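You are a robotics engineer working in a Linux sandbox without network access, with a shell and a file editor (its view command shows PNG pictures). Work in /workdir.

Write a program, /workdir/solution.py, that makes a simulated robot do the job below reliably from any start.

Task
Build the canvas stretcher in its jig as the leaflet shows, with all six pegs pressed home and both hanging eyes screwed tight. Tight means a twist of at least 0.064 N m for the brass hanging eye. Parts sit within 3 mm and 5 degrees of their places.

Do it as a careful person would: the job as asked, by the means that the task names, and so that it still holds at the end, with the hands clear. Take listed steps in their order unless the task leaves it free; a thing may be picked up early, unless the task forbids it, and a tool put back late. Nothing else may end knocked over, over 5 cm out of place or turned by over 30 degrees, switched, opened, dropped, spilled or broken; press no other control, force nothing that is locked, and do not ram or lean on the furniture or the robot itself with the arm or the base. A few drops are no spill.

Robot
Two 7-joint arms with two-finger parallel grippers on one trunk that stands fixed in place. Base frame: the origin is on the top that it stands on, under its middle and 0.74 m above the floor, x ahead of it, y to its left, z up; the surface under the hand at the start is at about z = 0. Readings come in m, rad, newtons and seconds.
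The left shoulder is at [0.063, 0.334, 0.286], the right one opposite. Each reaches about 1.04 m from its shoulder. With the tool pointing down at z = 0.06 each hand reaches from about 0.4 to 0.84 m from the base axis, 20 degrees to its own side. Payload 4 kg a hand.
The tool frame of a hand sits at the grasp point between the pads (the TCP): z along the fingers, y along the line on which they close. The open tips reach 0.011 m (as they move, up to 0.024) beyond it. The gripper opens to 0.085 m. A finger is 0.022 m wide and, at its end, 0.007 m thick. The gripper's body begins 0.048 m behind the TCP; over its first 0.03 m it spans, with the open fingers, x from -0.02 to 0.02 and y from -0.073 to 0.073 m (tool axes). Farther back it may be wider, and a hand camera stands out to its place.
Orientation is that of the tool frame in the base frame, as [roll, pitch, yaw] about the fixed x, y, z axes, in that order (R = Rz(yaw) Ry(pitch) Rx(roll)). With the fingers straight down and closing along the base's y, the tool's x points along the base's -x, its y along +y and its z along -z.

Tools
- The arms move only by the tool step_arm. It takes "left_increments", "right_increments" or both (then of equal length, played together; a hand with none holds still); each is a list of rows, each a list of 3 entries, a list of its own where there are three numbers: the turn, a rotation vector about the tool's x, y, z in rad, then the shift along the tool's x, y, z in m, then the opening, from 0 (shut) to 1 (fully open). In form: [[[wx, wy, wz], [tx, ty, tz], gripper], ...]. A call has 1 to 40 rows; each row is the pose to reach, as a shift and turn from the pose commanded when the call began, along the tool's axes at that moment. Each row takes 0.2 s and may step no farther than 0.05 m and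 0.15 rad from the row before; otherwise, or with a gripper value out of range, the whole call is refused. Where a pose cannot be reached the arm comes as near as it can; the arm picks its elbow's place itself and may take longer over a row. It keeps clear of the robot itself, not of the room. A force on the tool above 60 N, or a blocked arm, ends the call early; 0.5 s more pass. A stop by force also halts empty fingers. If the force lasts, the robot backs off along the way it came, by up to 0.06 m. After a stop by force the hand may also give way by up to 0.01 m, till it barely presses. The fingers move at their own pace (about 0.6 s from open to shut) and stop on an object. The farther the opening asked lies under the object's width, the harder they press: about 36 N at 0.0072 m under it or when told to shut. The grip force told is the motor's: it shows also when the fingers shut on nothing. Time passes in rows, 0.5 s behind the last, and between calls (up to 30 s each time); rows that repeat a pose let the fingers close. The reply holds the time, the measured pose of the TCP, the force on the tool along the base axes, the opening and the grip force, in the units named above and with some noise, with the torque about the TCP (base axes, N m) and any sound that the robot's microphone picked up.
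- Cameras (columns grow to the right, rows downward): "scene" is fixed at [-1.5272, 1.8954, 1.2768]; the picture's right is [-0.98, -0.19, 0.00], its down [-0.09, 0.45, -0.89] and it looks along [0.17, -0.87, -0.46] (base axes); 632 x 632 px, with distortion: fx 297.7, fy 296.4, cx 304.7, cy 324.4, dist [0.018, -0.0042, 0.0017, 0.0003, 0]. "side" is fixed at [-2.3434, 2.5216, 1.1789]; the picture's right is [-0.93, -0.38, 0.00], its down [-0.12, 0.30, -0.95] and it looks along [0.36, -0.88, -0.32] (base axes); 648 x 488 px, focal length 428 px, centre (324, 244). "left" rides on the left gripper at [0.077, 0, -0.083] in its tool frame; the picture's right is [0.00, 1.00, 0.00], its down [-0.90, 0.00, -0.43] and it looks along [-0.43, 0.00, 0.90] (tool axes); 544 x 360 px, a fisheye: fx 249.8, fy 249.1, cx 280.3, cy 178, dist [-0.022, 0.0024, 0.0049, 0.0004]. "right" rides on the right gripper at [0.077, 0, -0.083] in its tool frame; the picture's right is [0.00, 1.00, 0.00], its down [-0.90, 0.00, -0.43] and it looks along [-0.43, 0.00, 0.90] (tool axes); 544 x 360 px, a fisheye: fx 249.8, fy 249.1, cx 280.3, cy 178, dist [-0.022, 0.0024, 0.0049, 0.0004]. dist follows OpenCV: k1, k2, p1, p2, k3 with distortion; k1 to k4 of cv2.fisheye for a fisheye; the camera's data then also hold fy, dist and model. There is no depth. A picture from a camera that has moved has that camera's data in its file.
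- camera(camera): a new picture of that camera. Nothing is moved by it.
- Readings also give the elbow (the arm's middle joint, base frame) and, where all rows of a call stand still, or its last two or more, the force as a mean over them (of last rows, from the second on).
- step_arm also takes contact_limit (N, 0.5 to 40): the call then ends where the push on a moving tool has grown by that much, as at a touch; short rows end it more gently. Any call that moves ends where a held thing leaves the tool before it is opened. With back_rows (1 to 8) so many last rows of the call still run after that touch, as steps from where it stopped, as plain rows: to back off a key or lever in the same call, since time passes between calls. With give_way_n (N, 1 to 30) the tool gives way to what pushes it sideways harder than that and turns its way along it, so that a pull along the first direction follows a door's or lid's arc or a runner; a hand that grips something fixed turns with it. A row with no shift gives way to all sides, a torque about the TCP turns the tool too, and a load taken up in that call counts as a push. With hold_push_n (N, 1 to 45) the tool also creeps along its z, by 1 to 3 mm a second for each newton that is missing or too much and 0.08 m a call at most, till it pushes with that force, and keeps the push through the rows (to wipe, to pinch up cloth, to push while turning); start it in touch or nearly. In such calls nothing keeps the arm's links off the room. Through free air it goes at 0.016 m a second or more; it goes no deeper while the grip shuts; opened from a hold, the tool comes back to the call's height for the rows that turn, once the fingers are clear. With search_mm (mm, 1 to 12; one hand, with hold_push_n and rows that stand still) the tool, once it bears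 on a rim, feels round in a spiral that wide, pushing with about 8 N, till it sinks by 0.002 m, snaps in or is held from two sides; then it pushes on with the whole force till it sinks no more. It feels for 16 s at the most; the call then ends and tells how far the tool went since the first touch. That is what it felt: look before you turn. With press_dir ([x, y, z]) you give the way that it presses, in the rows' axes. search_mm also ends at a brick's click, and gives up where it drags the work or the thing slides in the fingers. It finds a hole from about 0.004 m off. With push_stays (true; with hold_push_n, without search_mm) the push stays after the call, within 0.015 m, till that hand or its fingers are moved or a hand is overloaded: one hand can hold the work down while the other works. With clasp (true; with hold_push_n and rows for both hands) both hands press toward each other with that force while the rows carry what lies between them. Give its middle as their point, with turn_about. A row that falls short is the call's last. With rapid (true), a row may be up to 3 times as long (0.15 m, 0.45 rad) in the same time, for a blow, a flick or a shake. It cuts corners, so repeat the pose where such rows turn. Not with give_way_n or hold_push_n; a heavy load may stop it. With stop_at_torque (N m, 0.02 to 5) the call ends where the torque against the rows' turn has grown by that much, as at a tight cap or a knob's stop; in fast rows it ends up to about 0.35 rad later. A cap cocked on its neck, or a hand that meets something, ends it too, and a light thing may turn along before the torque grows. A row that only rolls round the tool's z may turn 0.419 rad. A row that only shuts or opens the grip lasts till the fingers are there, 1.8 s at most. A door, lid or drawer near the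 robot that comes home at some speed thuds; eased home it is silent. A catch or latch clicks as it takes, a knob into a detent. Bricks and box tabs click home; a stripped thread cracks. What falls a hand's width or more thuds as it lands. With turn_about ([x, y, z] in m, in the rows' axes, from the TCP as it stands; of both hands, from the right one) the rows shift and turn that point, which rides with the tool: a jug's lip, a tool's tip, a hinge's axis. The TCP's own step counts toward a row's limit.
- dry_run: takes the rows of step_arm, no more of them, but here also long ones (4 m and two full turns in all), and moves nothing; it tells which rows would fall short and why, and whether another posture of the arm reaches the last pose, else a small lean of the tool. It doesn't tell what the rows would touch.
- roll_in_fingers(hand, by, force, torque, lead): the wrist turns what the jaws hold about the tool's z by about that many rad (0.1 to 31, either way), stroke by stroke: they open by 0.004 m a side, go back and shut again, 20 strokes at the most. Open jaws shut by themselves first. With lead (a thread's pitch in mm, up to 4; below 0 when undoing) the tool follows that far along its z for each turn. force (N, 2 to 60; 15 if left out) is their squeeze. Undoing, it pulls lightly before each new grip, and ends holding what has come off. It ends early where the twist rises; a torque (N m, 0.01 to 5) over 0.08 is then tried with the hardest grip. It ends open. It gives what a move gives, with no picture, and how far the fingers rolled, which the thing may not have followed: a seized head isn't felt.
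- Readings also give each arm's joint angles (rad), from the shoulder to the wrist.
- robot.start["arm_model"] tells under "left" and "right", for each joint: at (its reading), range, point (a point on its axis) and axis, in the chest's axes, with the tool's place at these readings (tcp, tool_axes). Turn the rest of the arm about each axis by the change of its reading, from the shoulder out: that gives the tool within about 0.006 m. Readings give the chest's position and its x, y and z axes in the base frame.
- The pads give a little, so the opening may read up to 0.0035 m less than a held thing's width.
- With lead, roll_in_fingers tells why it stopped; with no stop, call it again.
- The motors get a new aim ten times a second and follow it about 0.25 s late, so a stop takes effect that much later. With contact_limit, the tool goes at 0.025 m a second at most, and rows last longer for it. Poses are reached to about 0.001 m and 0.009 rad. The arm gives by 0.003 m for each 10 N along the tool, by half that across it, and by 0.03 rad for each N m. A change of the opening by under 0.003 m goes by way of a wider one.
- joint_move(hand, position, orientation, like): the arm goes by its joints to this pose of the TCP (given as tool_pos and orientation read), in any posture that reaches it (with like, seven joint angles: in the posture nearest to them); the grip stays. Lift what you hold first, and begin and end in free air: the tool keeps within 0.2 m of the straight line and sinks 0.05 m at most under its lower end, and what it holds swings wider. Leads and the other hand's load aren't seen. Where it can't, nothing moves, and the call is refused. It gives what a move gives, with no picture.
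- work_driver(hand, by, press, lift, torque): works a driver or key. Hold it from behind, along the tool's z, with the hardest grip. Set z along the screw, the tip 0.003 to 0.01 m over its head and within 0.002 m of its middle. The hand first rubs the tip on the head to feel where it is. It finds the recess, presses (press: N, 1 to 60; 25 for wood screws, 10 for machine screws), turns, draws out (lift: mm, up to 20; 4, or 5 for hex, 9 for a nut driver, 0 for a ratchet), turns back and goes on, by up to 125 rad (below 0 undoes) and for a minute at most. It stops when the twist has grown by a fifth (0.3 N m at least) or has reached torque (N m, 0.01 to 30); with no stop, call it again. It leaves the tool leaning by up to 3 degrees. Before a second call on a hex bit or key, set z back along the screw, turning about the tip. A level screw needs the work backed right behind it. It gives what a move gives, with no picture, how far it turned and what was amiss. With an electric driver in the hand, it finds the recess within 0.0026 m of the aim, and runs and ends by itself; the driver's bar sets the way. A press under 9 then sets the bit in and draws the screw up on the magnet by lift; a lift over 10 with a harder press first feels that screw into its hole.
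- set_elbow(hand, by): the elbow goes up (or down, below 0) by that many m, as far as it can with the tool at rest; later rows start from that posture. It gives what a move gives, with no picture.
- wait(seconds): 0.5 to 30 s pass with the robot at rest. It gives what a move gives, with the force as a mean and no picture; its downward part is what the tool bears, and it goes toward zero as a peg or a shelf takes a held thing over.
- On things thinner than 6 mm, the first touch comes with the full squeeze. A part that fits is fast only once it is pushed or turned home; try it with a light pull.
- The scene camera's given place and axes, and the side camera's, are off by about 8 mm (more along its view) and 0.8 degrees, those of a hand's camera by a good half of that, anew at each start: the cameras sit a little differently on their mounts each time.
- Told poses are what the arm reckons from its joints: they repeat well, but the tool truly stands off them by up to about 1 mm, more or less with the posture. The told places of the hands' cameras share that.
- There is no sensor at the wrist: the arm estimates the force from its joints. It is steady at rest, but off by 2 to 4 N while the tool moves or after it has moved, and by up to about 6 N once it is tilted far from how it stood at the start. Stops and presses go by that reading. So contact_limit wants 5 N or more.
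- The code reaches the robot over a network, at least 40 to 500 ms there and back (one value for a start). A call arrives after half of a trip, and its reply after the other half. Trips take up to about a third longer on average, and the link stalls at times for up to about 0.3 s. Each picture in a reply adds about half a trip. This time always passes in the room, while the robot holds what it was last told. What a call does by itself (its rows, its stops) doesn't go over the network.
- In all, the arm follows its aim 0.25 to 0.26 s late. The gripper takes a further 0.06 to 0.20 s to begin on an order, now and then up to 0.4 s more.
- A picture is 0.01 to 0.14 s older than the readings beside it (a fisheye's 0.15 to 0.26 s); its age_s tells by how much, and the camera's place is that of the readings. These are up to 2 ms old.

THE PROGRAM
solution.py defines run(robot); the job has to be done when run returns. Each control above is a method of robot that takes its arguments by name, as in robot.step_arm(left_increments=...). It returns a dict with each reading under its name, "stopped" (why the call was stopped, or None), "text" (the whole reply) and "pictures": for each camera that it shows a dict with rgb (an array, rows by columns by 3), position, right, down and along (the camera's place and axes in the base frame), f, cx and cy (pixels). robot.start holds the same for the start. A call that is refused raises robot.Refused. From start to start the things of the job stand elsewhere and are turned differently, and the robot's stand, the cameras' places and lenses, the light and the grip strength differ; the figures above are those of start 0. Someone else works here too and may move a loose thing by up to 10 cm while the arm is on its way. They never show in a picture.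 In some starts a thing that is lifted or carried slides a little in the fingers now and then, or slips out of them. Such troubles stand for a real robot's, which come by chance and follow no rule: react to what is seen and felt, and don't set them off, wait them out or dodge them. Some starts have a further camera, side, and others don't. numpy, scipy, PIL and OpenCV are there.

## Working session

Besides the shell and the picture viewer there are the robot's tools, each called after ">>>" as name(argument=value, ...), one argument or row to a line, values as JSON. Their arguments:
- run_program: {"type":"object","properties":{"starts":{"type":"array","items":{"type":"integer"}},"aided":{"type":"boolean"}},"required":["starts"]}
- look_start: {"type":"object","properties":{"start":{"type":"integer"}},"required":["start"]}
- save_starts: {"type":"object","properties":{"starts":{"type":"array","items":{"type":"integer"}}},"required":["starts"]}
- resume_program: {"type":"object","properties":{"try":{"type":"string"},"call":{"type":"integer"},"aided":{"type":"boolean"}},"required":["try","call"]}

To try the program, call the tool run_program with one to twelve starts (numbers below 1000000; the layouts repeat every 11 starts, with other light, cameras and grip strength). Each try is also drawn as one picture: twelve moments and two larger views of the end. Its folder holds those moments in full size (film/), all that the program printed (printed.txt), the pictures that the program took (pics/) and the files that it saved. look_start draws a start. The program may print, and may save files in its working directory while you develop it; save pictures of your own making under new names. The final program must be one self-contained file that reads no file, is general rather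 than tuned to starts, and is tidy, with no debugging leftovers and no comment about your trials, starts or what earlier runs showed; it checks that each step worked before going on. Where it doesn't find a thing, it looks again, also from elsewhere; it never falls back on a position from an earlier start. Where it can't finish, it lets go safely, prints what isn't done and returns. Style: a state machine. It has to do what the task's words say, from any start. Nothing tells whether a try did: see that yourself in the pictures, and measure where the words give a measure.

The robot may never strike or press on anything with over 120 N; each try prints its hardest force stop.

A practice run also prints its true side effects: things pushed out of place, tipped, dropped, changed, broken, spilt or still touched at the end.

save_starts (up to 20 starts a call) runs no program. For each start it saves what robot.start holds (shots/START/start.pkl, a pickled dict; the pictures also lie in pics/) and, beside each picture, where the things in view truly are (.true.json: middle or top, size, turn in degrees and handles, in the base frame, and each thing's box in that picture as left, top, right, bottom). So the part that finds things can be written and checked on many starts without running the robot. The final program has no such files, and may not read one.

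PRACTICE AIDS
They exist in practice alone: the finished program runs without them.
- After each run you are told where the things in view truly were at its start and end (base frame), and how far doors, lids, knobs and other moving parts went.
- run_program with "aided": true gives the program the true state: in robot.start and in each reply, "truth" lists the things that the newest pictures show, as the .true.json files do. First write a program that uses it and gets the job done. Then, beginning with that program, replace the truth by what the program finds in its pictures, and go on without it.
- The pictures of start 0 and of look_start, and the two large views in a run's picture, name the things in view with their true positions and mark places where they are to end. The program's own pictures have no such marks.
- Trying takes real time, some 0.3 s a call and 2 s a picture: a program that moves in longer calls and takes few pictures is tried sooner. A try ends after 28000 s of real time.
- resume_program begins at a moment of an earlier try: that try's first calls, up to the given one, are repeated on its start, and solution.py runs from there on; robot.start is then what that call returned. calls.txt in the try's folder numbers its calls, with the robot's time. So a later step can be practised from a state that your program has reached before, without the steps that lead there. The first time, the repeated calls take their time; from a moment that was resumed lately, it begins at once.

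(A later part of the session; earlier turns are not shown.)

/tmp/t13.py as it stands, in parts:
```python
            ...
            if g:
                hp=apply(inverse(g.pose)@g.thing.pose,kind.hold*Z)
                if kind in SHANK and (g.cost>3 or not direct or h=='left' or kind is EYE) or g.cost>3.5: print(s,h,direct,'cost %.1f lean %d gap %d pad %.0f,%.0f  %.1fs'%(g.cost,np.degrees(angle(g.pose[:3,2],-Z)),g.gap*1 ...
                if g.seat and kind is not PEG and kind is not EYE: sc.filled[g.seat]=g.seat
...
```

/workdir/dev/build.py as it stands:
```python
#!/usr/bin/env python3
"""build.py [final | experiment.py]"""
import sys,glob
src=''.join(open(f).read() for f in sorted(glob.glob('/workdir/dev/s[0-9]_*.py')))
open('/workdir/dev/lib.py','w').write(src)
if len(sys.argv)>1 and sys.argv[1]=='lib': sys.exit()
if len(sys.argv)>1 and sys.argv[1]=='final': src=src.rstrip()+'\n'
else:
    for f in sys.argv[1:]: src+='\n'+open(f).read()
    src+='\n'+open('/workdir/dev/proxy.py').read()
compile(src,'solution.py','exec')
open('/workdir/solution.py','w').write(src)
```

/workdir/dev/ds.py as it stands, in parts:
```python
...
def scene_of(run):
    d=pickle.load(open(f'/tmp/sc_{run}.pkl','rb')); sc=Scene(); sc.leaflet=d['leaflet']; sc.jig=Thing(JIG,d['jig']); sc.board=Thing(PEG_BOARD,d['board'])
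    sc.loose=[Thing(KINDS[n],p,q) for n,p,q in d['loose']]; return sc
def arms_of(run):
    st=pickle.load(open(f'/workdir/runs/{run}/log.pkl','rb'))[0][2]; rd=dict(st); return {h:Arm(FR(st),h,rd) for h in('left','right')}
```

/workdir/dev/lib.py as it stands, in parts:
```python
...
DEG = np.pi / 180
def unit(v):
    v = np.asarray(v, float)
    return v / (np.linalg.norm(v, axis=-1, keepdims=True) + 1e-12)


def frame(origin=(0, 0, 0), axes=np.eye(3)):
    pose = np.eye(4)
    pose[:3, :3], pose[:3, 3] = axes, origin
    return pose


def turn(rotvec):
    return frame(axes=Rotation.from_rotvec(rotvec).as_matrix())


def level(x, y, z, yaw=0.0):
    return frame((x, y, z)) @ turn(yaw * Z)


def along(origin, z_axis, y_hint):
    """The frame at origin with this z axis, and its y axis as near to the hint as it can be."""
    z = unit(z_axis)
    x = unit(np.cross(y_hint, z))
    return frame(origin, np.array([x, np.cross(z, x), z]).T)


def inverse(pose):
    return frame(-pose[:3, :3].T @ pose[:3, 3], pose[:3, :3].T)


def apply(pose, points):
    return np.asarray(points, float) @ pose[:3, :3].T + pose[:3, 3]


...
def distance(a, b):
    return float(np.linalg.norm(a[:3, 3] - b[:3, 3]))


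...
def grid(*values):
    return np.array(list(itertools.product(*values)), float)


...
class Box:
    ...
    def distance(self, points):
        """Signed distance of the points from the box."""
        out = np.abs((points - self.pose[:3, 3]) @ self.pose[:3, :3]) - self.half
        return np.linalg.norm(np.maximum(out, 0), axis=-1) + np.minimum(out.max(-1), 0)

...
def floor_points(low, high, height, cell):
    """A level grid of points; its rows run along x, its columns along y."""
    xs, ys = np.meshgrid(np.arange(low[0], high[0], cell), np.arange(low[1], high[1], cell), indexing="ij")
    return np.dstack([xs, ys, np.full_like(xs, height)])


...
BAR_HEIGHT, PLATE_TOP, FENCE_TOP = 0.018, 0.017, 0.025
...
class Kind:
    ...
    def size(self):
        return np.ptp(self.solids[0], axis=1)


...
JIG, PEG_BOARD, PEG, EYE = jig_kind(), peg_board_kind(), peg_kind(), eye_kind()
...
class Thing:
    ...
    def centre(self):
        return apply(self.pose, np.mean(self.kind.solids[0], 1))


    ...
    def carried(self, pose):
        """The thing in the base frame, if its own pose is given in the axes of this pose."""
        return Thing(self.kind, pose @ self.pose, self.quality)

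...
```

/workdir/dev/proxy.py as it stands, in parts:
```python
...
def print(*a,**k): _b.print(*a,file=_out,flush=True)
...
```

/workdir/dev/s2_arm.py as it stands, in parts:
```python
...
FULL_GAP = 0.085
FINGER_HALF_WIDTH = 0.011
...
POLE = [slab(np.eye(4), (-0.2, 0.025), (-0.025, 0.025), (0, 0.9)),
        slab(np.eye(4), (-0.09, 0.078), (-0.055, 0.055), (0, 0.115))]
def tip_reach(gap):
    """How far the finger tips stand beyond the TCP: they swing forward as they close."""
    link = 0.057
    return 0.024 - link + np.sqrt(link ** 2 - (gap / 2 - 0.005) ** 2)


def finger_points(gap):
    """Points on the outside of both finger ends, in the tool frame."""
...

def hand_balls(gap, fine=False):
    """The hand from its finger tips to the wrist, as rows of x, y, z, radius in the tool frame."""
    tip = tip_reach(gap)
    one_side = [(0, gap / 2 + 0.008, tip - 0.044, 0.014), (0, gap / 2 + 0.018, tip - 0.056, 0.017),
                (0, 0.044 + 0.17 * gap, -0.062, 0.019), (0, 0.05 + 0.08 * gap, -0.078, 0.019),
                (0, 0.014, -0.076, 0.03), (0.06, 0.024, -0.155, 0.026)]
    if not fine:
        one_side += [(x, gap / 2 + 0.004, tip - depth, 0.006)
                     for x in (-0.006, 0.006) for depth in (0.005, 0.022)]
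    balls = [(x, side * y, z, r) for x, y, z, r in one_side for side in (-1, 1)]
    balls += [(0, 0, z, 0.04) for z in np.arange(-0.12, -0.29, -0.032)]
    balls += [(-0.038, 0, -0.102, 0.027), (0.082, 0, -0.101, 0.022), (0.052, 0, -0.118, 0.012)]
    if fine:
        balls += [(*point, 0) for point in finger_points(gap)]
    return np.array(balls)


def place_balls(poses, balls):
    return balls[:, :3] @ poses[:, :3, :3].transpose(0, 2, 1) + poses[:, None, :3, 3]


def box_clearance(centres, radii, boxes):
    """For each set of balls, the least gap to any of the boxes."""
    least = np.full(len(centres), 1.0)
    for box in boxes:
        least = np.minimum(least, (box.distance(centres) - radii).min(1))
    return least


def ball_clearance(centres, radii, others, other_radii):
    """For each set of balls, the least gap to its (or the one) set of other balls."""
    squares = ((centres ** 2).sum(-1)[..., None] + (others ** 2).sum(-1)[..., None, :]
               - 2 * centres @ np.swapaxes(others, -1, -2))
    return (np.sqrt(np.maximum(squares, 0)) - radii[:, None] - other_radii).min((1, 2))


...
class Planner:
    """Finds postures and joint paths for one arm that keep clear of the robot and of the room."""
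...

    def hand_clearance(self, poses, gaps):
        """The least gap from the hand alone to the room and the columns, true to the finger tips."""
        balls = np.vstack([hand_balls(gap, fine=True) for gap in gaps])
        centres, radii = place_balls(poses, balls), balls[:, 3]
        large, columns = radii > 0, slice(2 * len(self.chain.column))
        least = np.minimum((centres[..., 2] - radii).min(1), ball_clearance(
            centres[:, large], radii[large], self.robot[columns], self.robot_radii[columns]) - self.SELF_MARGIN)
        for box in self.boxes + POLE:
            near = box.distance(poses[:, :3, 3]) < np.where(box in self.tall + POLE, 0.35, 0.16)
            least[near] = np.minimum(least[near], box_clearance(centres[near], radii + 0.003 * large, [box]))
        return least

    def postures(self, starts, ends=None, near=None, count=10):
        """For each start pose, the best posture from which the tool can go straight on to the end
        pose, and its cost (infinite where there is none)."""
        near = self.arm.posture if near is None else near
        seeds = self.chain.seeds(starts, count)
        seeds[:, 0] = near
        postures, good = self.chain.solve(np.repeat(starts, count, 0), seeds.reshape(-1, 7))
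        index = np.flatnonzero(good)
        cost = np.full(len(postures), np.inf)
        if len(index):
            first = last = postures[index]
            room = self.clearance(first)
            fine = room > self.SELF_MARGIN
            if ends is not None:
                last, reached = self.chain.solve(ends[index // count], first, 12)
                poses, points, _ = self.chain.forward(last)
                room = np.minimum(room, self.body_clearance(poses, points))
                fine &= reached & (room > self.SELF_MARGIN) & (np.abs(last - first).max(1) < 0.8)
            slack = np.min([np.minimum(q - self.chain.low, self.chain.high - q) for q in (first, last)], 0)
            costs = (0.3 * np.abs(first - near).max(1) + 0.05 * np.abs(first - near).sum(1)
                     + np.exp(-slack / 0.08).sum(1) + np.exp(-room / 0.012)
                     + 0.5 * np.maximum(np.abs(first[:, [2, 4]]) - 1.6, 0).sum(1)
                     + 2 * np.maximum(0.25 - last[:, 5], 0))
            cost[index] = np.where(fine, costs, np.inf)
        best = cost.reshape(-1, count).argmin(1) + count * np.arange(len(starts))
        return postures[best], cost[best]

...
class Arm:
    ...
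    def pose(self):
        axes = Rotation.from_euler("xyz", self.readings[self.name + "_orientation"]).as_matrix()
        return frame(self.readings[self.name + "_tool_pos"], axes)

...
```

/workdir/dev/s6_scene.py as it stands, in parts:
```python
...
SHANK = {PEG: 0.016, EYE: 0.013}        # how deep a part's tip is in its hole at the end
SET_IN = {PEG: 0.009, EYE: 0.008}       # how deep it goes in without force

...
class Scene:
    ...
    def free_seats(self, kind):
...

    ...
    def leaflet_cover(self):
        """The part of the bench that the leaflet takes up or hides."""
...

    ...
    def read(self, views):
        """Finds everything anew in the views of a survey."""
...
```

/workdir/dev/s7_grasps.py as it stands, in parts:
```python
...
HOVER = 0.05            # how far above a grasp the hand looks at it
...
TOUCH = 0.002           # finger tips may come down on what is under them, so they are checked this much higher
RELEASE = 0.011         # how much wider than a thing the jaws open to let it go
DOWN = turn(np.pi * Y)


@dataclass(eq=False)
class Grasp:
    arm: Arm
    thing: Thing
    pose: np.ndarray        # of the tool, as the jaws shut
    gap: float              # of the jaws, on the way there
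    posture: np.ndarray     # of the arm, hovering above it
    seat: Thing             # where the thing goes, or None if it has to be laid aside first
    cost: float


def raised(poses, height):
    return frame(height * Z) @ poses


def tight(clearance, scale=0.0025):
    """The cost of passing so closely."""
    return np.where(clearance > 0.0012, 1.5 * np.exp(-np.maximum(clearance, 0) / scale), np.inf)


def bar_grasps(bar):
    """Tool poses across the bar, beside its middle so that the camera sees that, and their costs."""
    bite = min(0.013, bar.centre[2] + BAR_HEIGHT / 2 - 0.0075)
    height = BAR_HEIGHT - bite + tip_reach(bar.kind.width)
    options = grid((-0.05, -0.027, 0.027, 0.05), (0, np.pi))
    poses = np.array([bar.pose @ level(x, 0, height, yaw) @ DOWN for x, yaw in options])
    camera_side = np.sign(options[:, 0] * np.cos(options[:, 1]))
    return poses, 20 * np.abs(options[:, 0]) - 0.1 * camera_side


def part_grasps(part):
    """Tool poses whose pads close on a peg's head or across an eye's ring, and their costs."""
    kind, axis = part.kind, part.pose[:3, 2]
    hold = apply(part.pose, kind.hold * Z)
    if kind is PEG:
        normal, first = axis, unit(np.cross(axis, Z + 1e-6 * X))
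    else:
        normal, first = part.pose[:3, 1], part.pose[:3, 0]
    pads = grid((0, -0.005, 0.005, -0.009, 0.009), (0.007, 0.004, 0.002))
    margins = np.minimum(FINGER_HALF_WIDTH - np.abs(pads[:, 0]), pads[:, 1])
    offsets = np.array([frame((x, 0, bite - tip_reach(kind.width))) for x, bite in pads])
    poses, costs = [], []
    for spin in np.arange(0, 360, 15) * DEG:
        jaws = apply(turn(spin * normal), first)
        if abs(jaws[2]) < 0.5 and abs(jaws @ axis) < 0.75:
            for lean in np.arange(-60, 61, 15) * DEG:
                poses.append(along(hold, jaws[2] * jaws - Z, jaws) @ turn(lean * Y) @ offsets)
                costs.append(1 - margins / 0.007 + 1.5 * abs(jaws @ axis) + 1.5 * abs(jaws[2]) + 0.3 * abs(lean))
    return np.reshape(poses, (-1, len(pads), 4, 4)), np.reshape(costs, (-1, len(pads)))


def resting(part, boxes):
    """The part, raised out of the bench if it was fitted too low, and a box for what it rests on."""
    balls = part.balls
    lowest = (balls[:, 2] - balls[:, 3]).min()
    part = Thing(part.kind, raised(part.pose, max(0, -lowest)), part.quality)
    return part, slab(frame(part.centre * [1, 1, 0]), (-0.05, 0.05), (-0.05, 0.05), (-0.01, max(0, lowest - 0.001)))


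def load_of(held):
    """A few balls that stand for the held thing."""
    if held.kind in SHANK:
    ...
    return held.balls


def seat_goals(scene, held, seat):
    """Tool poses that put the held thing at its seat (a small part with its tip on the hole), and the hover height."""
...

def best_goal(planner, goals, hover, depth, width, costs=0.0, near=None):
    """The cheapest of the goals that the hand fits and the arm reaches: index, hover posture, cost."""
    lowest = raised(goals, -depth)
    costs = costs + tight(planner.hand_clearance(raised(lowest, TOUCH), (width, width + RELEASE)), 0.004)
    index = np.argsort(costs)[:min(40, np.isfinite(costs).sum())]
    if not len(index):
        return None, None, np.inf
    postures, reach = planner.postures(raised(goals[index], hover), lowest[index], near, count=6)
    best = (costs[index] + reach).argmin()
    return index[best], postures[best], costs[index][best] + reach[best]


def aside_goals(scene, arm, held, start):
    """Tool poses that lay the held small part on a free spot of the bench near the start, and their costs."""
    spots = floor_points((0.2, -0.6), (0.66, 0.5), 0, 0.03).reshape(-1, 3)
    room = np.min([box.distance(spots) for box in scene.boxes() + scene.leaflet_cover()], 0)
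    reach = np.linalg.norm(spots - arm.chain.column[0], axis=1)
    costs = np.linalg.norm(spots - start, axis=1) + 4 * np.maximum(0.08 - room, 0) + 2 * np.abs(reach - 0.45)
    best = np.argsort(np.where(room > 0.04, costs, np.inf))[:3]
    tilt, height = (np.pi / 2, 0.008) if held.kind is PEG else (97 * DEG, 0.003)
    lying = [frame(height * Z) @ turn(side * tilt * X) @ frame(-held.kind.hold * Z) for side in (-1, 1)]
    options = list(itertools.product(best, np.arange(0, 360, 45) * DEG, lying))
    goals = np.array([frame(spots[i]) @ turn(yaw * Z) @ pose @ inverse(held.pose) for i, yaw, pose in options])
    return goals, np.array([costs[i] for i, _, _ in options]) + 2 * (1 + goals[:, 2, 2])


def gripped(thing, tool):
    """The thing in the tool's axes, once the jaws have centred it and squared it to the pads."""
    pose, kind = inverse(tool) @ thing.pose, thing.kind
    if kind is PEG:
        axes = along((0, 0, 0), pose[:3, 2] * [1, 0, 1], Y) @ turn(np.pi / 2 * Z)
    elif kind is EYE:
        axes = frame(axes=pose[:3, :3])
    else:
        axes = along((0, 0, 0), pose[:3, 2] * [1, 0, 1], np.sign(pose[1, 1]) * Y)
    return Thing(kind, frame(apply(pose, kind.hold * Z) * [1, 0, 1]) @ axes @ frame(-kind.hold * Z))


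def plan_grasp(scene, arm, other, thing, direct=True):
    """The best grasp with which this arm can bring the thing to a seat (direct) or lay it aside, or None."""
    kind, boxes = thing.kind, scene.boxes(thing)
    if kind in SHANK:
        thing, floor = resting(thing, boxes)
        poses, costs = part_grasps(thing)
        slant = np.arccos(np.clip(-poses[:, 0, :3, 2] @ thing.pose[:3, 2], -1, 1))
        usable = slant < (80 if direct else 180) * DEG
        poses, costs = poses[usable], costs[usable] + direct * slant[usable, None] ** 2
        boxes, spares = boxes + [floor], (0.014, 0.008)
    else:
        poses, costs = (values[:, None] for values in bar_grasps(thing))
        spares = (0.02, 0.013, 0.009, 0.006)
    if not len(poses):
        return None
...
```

View /tmp/m.png

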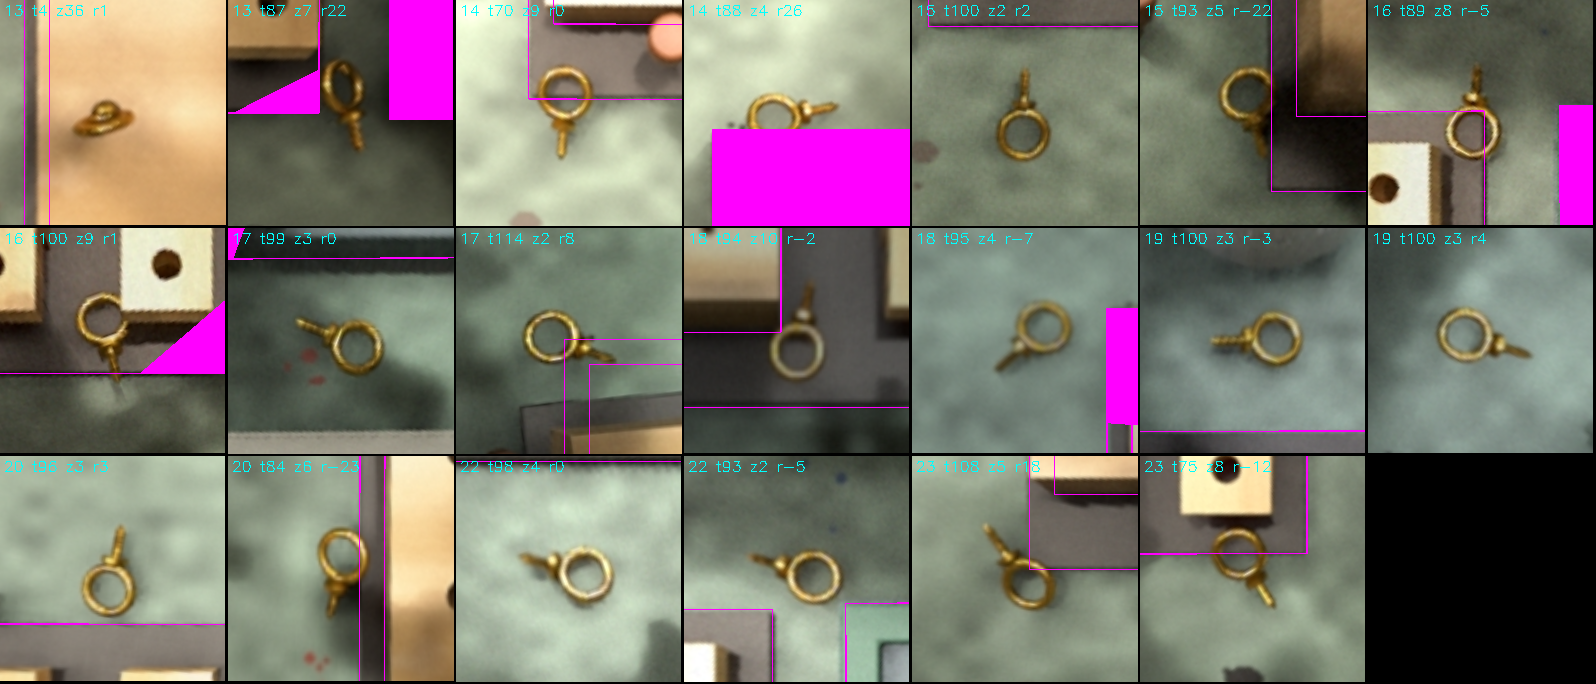

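```bash
cd /workdir && python3 - <<'E'
p='/workdir/dev/s2_arm.py'; s=open(p).read()
a=s.index("    def hand_clearance"); b=s.index("    def postures(")
s=s[:a]+'''    def hand_clearance(self, poses, gaps):
        """The least gap from the hand alone to the room and the columns, true to the finger tips."""
        body = hand_balls(max(gaps), tips=False)
        centres, columns = place_balls(poses, body), slice(2 * len(self.chain.column))
        least = ball_clearance(centres, body[:, 3], self.robot[columns], self.robot_radii[columns]) - self.SELF_MARGIN
        tips = place_balls(poses, np.vstack([finger_points(gap) for gap in gaps]))
        for points, radii in ((tips, 0), (centres, body[:, 3] + 0.003)):
            least = np.minimum(least, (points[..., 2] - radii).min(1))
            for box in self.boxes + POLE:
                if box.distance(points[:, ::7]).min() < np.max(radii) + 0.04:
                    alive = least > 0
                    least[alive] = np.minimum(least[alive], box_clearance(points[alive], radii, [box]))
        return least

'''+s[b:]
s=s.replace("def hand_balls(gap, fine=False):","def hand_balls(gap, tips=True):").replace("    if not fine:\n","    if tips:\n")
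s=s.replace('''    if fine:
        balls += [(*point, 0) for point in finger_points(gap)]
''','')
open(p,'w').write(s)

p='/workdir/dev/s7_grasps.py'; s=open(p).read()
a=s.index("@dataclass(eq=False)\nclass Grasp"); b=s.index("def raised(")
s=s[:a]+'''@dataclass(eq=False)
class Grasp:
    thing: Thing
    pose: np.ndarray                # of the tool, as the jaws shut
    width: float                    # between the shut jaws
    cost: float
    gap: float = FULL_GAP           # between the jaws on their way down
    arm: Arm = None
    posture: np.ndarray = None      # of the arm, hovering above the thing
    seat: Thing = None              # where the thing goes; None if it has to be laid aside first

    @property
    def held(self):
        return self.thing.carried(inverse(self.pose))


'''+s[b:]
a=s.index("def bar_grasps"); b=s.index("def resting(")
s=s[:a]+'''def bar_grasps(bar):
    """Tool poses across the bar, beside its middle so that the camera sees that, and their costs."""
    bite = min(0.013, bar.centre[2] + BAR_HEIGHT / 2 - 0.0075)
    height = BAR_HEIGHT - bite + tip_reach(bar.kind.width)
    options = grid((-0.05, -0.027, 0.027, 0.05), (0, np.pi))
    poses = np.array([[bar.pose @ level(x, 0, height, yaw) @ DOWN] for x, yaw in options])
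    camera_side = np.sign(options[:, :1] * np.cos(options[:, 1:]))
    return poses, 20 * np.abs(options[:, :1]) - 0.1 * camera_side


def pad_grasps(contacts, jaw_axes, width):
    """Tool poses (attitudes by places on the pads) whose pads close on some of the contacts, and their costs."""
    leans = np.arange(-60, 61, 15) * DEG
    attitudes = np.array([along(contacts.mean(0), jaws[2] * jaws - Z, jaws) @ turn(lean * Y)
                          for jaws in jaw_axes for lean in leans]).reshape(-1, 4, 4)
    pads = grid(np.arange(-0.012, 0.0121, 0.003), (0.007, 0.004, 0.002, 0, -0.002))
    poses = attitudes[:, None] @ np.array([frame((x, 0, bite - tip_reach(width))) for x, bite in pads])
    on_pads = (contacts - poses[..., None, :3, 3]) @ poses[..., :3, :3]
    margins = np.minimum(FINGER_HALF_WIDTH - np.abs(on_pads[..., 0]), tip_reach(width) - on_pads[..., 2])
    costs = 1.5 * (1 - np.clip(margins, 0, 0.006).mean(-1) / 0.006) + 0.6 * (1 + poses[..., 2, 2]) + 1.5 * np.abs(poses[..., 2, 1])
    return poses, np.where(margins.max(-1) > 0.0019, costs, np.inf)


def cross_grasps(part, direct):
    """Grasps on a peg's head or across an eye's ring; direct ones leave the shank free to go in."""
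    kind, axis = part.kind, part.pose[:3, 2]
    if kind is PEG:
        normal, first, spread = axis, unit(np.cross(axis, Z + 1e-6 * X)), (-0.004, 0, 0.004)
    else:
        normal, first, spread = part.pose[:3, 1], part.pose[:3, 0], (0,)
    jaw_axes = [apply(turn(spin * normal), first) for spin in np.arange(0, 360, 15) * DEG]
    poses, costs = pad_grasps(apply(part.pose, np.outer(np.add(kind.hold, spread), Z)),
                              [jaws for jaws in jaw_axes if abs(jaws[2]) < 0.5 and abs(jaws @ axis) < 0.75], kind.width)
    costs += 1.5 * np.abs(poses[..., :3, 1] @ axis)
    if direct:
        corners = grid((-FINGER_HALF_WIDTH, FINGER_HALF_WIDTH), (-kind.width, kind.width), [tip_reach(kind.width)], [1])
        free_shank = ((inverse(part.pose) @ poses)[..., 2, :] @ corners.T).min(-1)
        slant = np.arccos(np.clip(-poses[..., :3, 2] @ axis, -1, 1))
        costs += np.where((free_shank > SET_IN[kind] + 0.0005) & (slant < 80 * DEG), slant ** 2, np.inf)
    return poses, costs


def lengthwise_grasps(part):
    """Grasps on both ends of a lying part."""
    axis = part.pose[:3, 2]
    return pad_grasps(part.centre[None], [axis, -axis] if abs(axis[2]) < 0.5 else [], part.kind.size[2])


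'''+s[b:]
a=s.index("def aside_goals");
s=s[:a]+'''def aside_goals(scene, arm, held, start):
    """Tool poses that lay the held small part on a free spot of the bench near the start, and their costs."""
    spots = floor_points((0.2, -0.6), (0.66, 0.5), 0, 0.03).reshape(-1, 3)
    room = np.min([box.distance(spots) for box in scene.boxes() + scene.leaflet_cover()], 0)
    reach = np.linalg.norm(spots - arm.chain.column[0], axis=1)
    costs = np.linalg.norm(spots - start, axis=1) + 8 * np.maximum(0.09 - room, 0) + 2 * np.abs(reach - 0.47)
    tilt, height, spins = (90 * DEG, 0.008, 24) if held.kind is PEG else (97 * DEG, 0.003, 2)
    lying = [frame(height * Z) @ turn(tilt * X) @ level(0, 0, -held.kind.hold, spin) @ inverse(held.pose)
             for spin in np.arange(spins) * 2 * np.pi / spins]
    tool = min(lying, key=lambda pose: pose[2, 2] + abs(pose[2, 1]))
    options = list(itertools.product(np.argsort(costs)[:4], np.arange(0, 360, 40) * DEG))
    return np.array([level(*spots[i], yaw) @ tool for i, yaw in options]), np.array([costs[i] for i, _ in options])


def carry_goal(scene, planner, held, width, seat, start, near=None):
    """Where the tool takes the held thing: its pose at the seat (or at a free spot, if there is no
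    seat), its pose and the arm's posture above that, and the cost. None if it cannot get there."""
    if seat:
        goals, hover = seat_goals(scene, held, seat)
        costs, lowest = 0, raised(goals, -SET_IN.get(held.kind, 0))
    else:
        goals, costs = aside_goals(scene, planner.arm, held, start)
        hover, lowest = HOVER, raised(goals, LARGEST_DROP)
    costs = costs + tight(planner.hand_clearance(raised(lowest, TOUCH), (width, width + RELEASE)), 0.004)
    fitting = np.isfinite(costs)
    if not fitting.any():
        return None
    postures, reach = planner.postures(raised(goals[fitting], hover), lowest[fitting], near, count=6)
    costs, goals = costs[fitting] + reach, goals[fitting]
    best = costs.argmin()
    return (goals[best], raised(goals[best], hover), postures[best], costs[best]) if np.isfinite(costs[best]) else None


def fitting_grasps(planner, thing, poses, costs, width, spares):
    """For each attitude, the cheapest of its grasps that the hand has room for and the arm can reach."""
    fits, usable = np.full((len(spares), *costs.shape), np.inf), np.isfinite(costs)
    for fit, spare in zip(fits, spares if usable.any() else ()):
        room = planner.hand_clearance(raised(poses[usable], TOUCH), (width, width + spare))
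        fit[usable] = costs[usable] + tight(room) + tight(spare / 2)
    grasps = []
    for attitude in np.flatnonzero(np.isfinite(fits).any((0, 2))):
        spare, pad = np.unravel_index(fits[:, attitude].argmin(), fits[:, attitude].shape)
        grasps.append(Grasp(thing, poses[attitude, pad], width, fits[spare, attitude, pad], width + spares[spare], planner.arm))
    if grasps:
        tools = np.array([grasp.pose for grasp in grasps])
        for grasp, posture, cost in zip(grasps, *planner.postures(raised(tools, HOVER), tools, count=6)):
            grasp.posture, grasp.cost = posture, grasp.cost + cost
    return [grasp for grasp in grasps if np.isfinite(grasp.cost)]


def plan_grasp(scene, arm, other, thing, direct=True):
    """The best grasp with which this arm can bring the thing to a seat (direct) or lay it aside, or None."""
    kind, boxes = thing.kind, scene.boxes(thing)
    if kind in SHANK:
        thing, floor = resting(thing, boxes)
        planner = Planner(arm, other, boxes + [floor], kind.width + 0.014)
        grasps = fitting_grasps(planner, thing, *cross_grasps(thing, direct), kind.width, (0.014, 0.008))
        if not direct:
            grasps += fitting_grasps(planner, thing, *lengthwise_grasps(thing), kind.size[2], (0.012, 0.007))
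    else:
        planner = Planner(arm, other, boxes, kind.width + 0.02)
        grasps = fitting_grasps(planner, thing, *bar_grasps(thing), kind.width, (0.02, 0.013, 0.009, 0.006))
    complete = []
    for grasp in sorted(grasps, key=lambda grasp: grasp.cost)[:12]:
        carrying = Planner(arm, other, boxes, grasp.width, load_of(grasp.held))
        for grasp.seat in scene.free_seats(kind) if direct else [None]:
            goal = carry_goal(scene, carrying, grasp.held, grasp.width, grasp.seat, thing.centre, grasp.posture)
            if goal:
                grasp.cost += goal[-1]
                complete.append(grasp)
                break
        if len(complete) == 4:
            break
    return min(complete, key=lambda grasp: grasp.cost, default=None)
'''
a=s.index("def best_goal"); b=s.index("def aside_goals"); s=s[:a]+s[b:]
s=s.replace("DOWN = turn","LARGEST_DROP = 0.004    # how far above the bench a small part that is laid aside may be let go\nDOWN = turn")
s=s.replace("def resting(part, boxes):","def resting(part):").replace("resting(thing, boxes)","resting(thing)")
open(p,'w').write(s)
p='/workdir/dev/s6_scene.py'; s=open(p).read()
s=s.replace("SET_IN = {PEG: 0.009","SET_IN = {PEG: 0.008")
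open(p,'w').write(s)
E
sed -i 's/hp=apply(inverse(g.pose)@g.thing.pose,kind.hold\*Z)/hp=apply(inverse(g.pose)@g.thing.pose,kind.hold*Z if g.width==kind.width else kind.size[2]\/2*Z)/; s/tip_reach(kind.width)-hp/tip_reach(g.width)-hp/; s/g.cost>3 or not direct/g.cost>4 or not direct/; s/or g.cost>3.5/or g.cost>4.5/' /tmp/t13.py
sed -i 's/^rm -f/export OMP_NUM_THREADS=1 OPENBLAS_NUM_THREADS=1; rm -f/' dev/py
dev/py /tmp/t13.py 0 5 > /tmp/a.txt 2>&1 & sleep 2; dev/py /tmp/t13.py 5 10 > /tmp/b.txt 2>&1; wait; cat /tmp/a.txt /tmp/b.txt
```

```text
013_start13
  peg q0.92 [ 376 -527    7] t78 right True cost 4.7 lean 30 gap 30 pad 3,4  0.5s
  eye q0.91 [ 307 -475   29] t4 right True cost 1.6 lean 1 gap 36 pad 3,7  0.5s
  eye q0.89 [ 480 -251    7] t87 right False cost 3.4 lean 30 gap 50 pad -6,2  0.9s
013_start14
  eye q0.92 [ 490 -498    7] t70 right True cost 4.3 lean 0 gap 36 pad 3,4  0.3s
  eye q0.92 [ 216 -480    4] t88 NONE 1.2s
013_start15
  eye q0.93 [ 521 -473    4] t100 right False cost 2.6 lean 2 gap 36 pad 6,2  1.0s
  eye q0.90 [ 454 -519    6] t93 right False cost 3.4 lean 30 gap 50 pad 9,2  1.0s
013_start16
  peg q0.93 [ 457 -488    9] t91 right True cost 5.1 lean 30 gap 30 pad 3,2  0.4s
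  eye q0.85 [ 175 -263    8] t89 right True cost 4.5 lean 45 gap 30 pad 9,2  0.3s
  eye q0.81 [ 422 -311   11] t100 right False cost 3.3 lean 1 gap 36 pad 9,2  1.0s
013_start17
  peg q0.80 [ 275 -536   17] t179 NONE 3.9s
  peg q0.95 [ 329 -537    9] t90 right True cost 4.8 lean 45 gap 30 pad -3,4  0.4s
  eye q0.92 [ 518 -142    4] t99 right False cost 2.8 lean 0 gap 36 pad 6,2  1.1s
  eye q0.81 [ 221 -508    6] t114 right True cost 6.3 lean 60 gap 36 pad -9,2  0.1s
013_start18
  eye q0.80 [ 457 -391   11] t94 right False cost 2.9 lean 2 gap 36 pad 9,2  1.1s
  eye q0.84 [ 236 -540    5] t95 right False cost 3.7 lean 7 gap 36 pad 6,2  1.0s
013_start19
  peg q0.90 [ 359 -546   15] t179 NONE 3.3s
  peg q0.93 [ 166 -408   11] t107 right True cost 6.6 lean 61 gap 30 pad -6,0  0.1s
  eye q0.93 [ 136 -335    5] t100 NONE 1.2s
  eye q0.93 [ 123 -464    5] t100 right True cost 4.8 lean 60 gap 36 pad -9,2  0.2s
013_start20
  peg q0.84 [ 243 -547   16] t179 NONE 3.7s
  eye q0.91 [ 203 -316    4] t96 right True cost 4.2 lean 60 gap 36 pad -9,2  0.2s
  eye q0.91 [ 311 -518    5] t84 right False cost 3.6 lean 16 gap 50 pad -9,2  1.0s
013_start22
  peg q0.92 [ 479 -482    9] t87 right True cost 5.5 lean 15 gap 30 pad -0,4  0.3s
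  eye q0.86 [ 478 -406    5] t98 right True cost 4.9 lean 45 gap 36 pad -9,2  0.2s
  eye q0.88 [ 158 -251    3] t93 right False cost 4.9 lean 30 gap 36 pad 9,2  1.0s
013_start23
  eye q0.93 [ 483 -514    8] t108 right False cost 3.8 lean 16 gap 36 pad -9,2  0.9s
  eye q0.83 [ 489 -283    6] t75 right True cost 4.9 lean 32 gap 36 pad 9,2  0.3s
```

```bash
cd /workdir && python3 - <<'E'
p='/workdir/dev/s7_grasps.py'; s=open(p).read()
s=s.replace('''    costs += 1.5 * np.abs(poses[..., :3, 1] @ axis)
    if direct:
        corners = grid((-FINGER_HALF_WIDTH, FINGER_HALF_WIDTH), (-kind.width, kind.width), [tip_reach(kind.width)], [1])
        free_shank = ((inverse(part.pose) @ poses)[..., 2, :] @ corners.T).min(-1)
        slant = np.arccos(np.clip(-poses[..., :3, 2] @ axis, -1, 1))
        costs += np.where((free_shank > SET_IN[kind] + 0.0005) & (slant < 80 * DEG), slant ** 2, np.inf)
    return poses, costs
''','''    corners = grid((-FINGER_HALF_WIDTH, FINGER_HALF_WIDTH), (-kind.width, kind.width), [tip_reach(kind.width)], [1])
    on_axis = ((inverse(part.pose) @ poses)[..., 2, :] @ corners.T).min(-1)
    slant = np.arccos(np.clip(-poses[..., :3, 2] @ axis, -1, 1))
    if direct:
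        costs += np.where((on_axis > SET_IN[kind] + 0.0005) & (slant < 80 * DEG), slant ** 2, np.inf)
    else:
        costs += np.where(np.abs(slant - np.pi / 2) < 55 * DEG, (slant - np.pi / 2) ** 2, np.inf)
    return poses, costs + 1.5 * np.abs(poses[..., :3, 1] @ axis)
''').replace("on_axis","free_shank")
open(p,'w').write(s)
E
cat > /tmp/t15.py <<'E'
from ds import *
for run,xy in (('013_start14',(.216,-.48)),('013_start19',(.136,-.335)),('013_start20',(.243,-.547))):
    sc=scene_of(run); A=arms_of(run); O={'left':A['right'],'right':A['left']}; print(run)
    for h,y in (('left',.55),('right',-.62)):
        P=np.array([level(.25,y,.2,a)@DOWN for a in np.arange(-3,3,.5)]); q,c=Planner(A[h],O[h],sc.boxes(),.03).postures(P); A[h].park=q[c.argmin()]
    t=min(sc.loose,key=lambda t:np.linalg.norm(t.centre[:2]-xy)); sc.loose=[t]
    th,fl=resting(t); print(th.pose.round(3))
    for h in ('right','left'):
      pl=Planner(A[h],O[h],sc.boxes(t)+[fl],.036)
      for nm,(poses,costs),w in (('cross',cross_grasps(th,False),t.kind.width),('len',lengthwise_grasps(th),t.kind.size[2])):
        u=np.isfinite(costs)
        if not u.any(): continue
        room=np.full(costs.shape,-1.); room[u]=pl.hand_clearance(raised(poses[u],TOUCH),(w,w+.007))
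        i=room.argmax(1); T=poses[np.arange(len(i)),i]; q,c=pl.postures(raised(T,HOVER),T,count=6)
        ok=room.max(1)>.0012
        print(h,nm,'fit',ok.sum(),'ik',np.isfinite(c).sum(),'both',(ok&np.isfinite(c)).sum(), (room.max(1)[np.isfinite(c)]*1e3).round(1)[:18])
      g=plan_grasp(sc,A[h],O[h],t,False); print(g and (g.cost,g.held.pose.round(3)))
E
dev/py /tmp/t15.py
```

```text
013_start14
[[ 0.878 -0.446  0.177  0.213]
 [ 0.166 -0.063 -0.984 -0.461]
 [ 0.45   0.893  0.019  0.005]
 [ 0.     0.     0.     1.   ]]
right cross fit 0 ik 56 both 0 [-3.6e+00 -3.9e+00 -4.0e+00 -1.0e+03 -3.1e+00 -3.4e+00 -3.6e+00 -1.0e+03
 -1.7e+00 -2.1e+00 -2.4e+00 -2.6e+00 -1.0e+03 -1.0e-01 -6.0e-01 -9.0e-01
 -1.0e+00 -1.0e+00]
right len fit 1 ik 7 both 0 [-1.2  0.7  0.4  0.4  0.7 -1.2 -0.6]
None
left cross fit 0 ik 12 both 0 [   -1.4    -1.6    -1.6    -3.  -1000.  -1000.    -18.9    -1.6    -1.4
 -1000.     -3.  -1000. ]
left len fit 1 ik 0 both 0 []
None
013_start19
[[-0.989 -0.088 -0.119  0.138]
 [-0.133  0.177  0.975 -0.353]
 [-0.065  0.98  -0.187  0.009]
 [ 0.     0.     0.     1.   ]]
right cross fit 2 ik 0 both 0 []
right len fit 0 ik 4 both 0 [ -0.6  -0.7 -20.5  -0.6]
None
left cross fit 2 ik 0 both 0 []
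left len fit 0 ik 5 both 0 [ -0.6  -0.7 -20.5  -0.6  -0.5]
None
013_start20
[[ 1.     0.003 -0.013  0.243]
 [ 0.003 -1.     0.005 -0.547]
 [-0.013 -0.005 -1.     0.03 ]
 [ 0.     0.     0.     1.   ]]
right cross fit 55 ik 159 both 43 [-1000.  -1000.  -1000.      7.9    10.1 -1000.  -1000.  -1000.      7.8
    10.1 -1000.  -1000.  -1000.      7.8    10.  -1000.  -1000.  -1000. ]
None
left cross fit 55 ik 12 both 3 [-13.3   0.6 -13.3  -0.1 -13.3  -0.1   7.7  -0.4   7.7  -0.4   7.7  -0.5]
None
```

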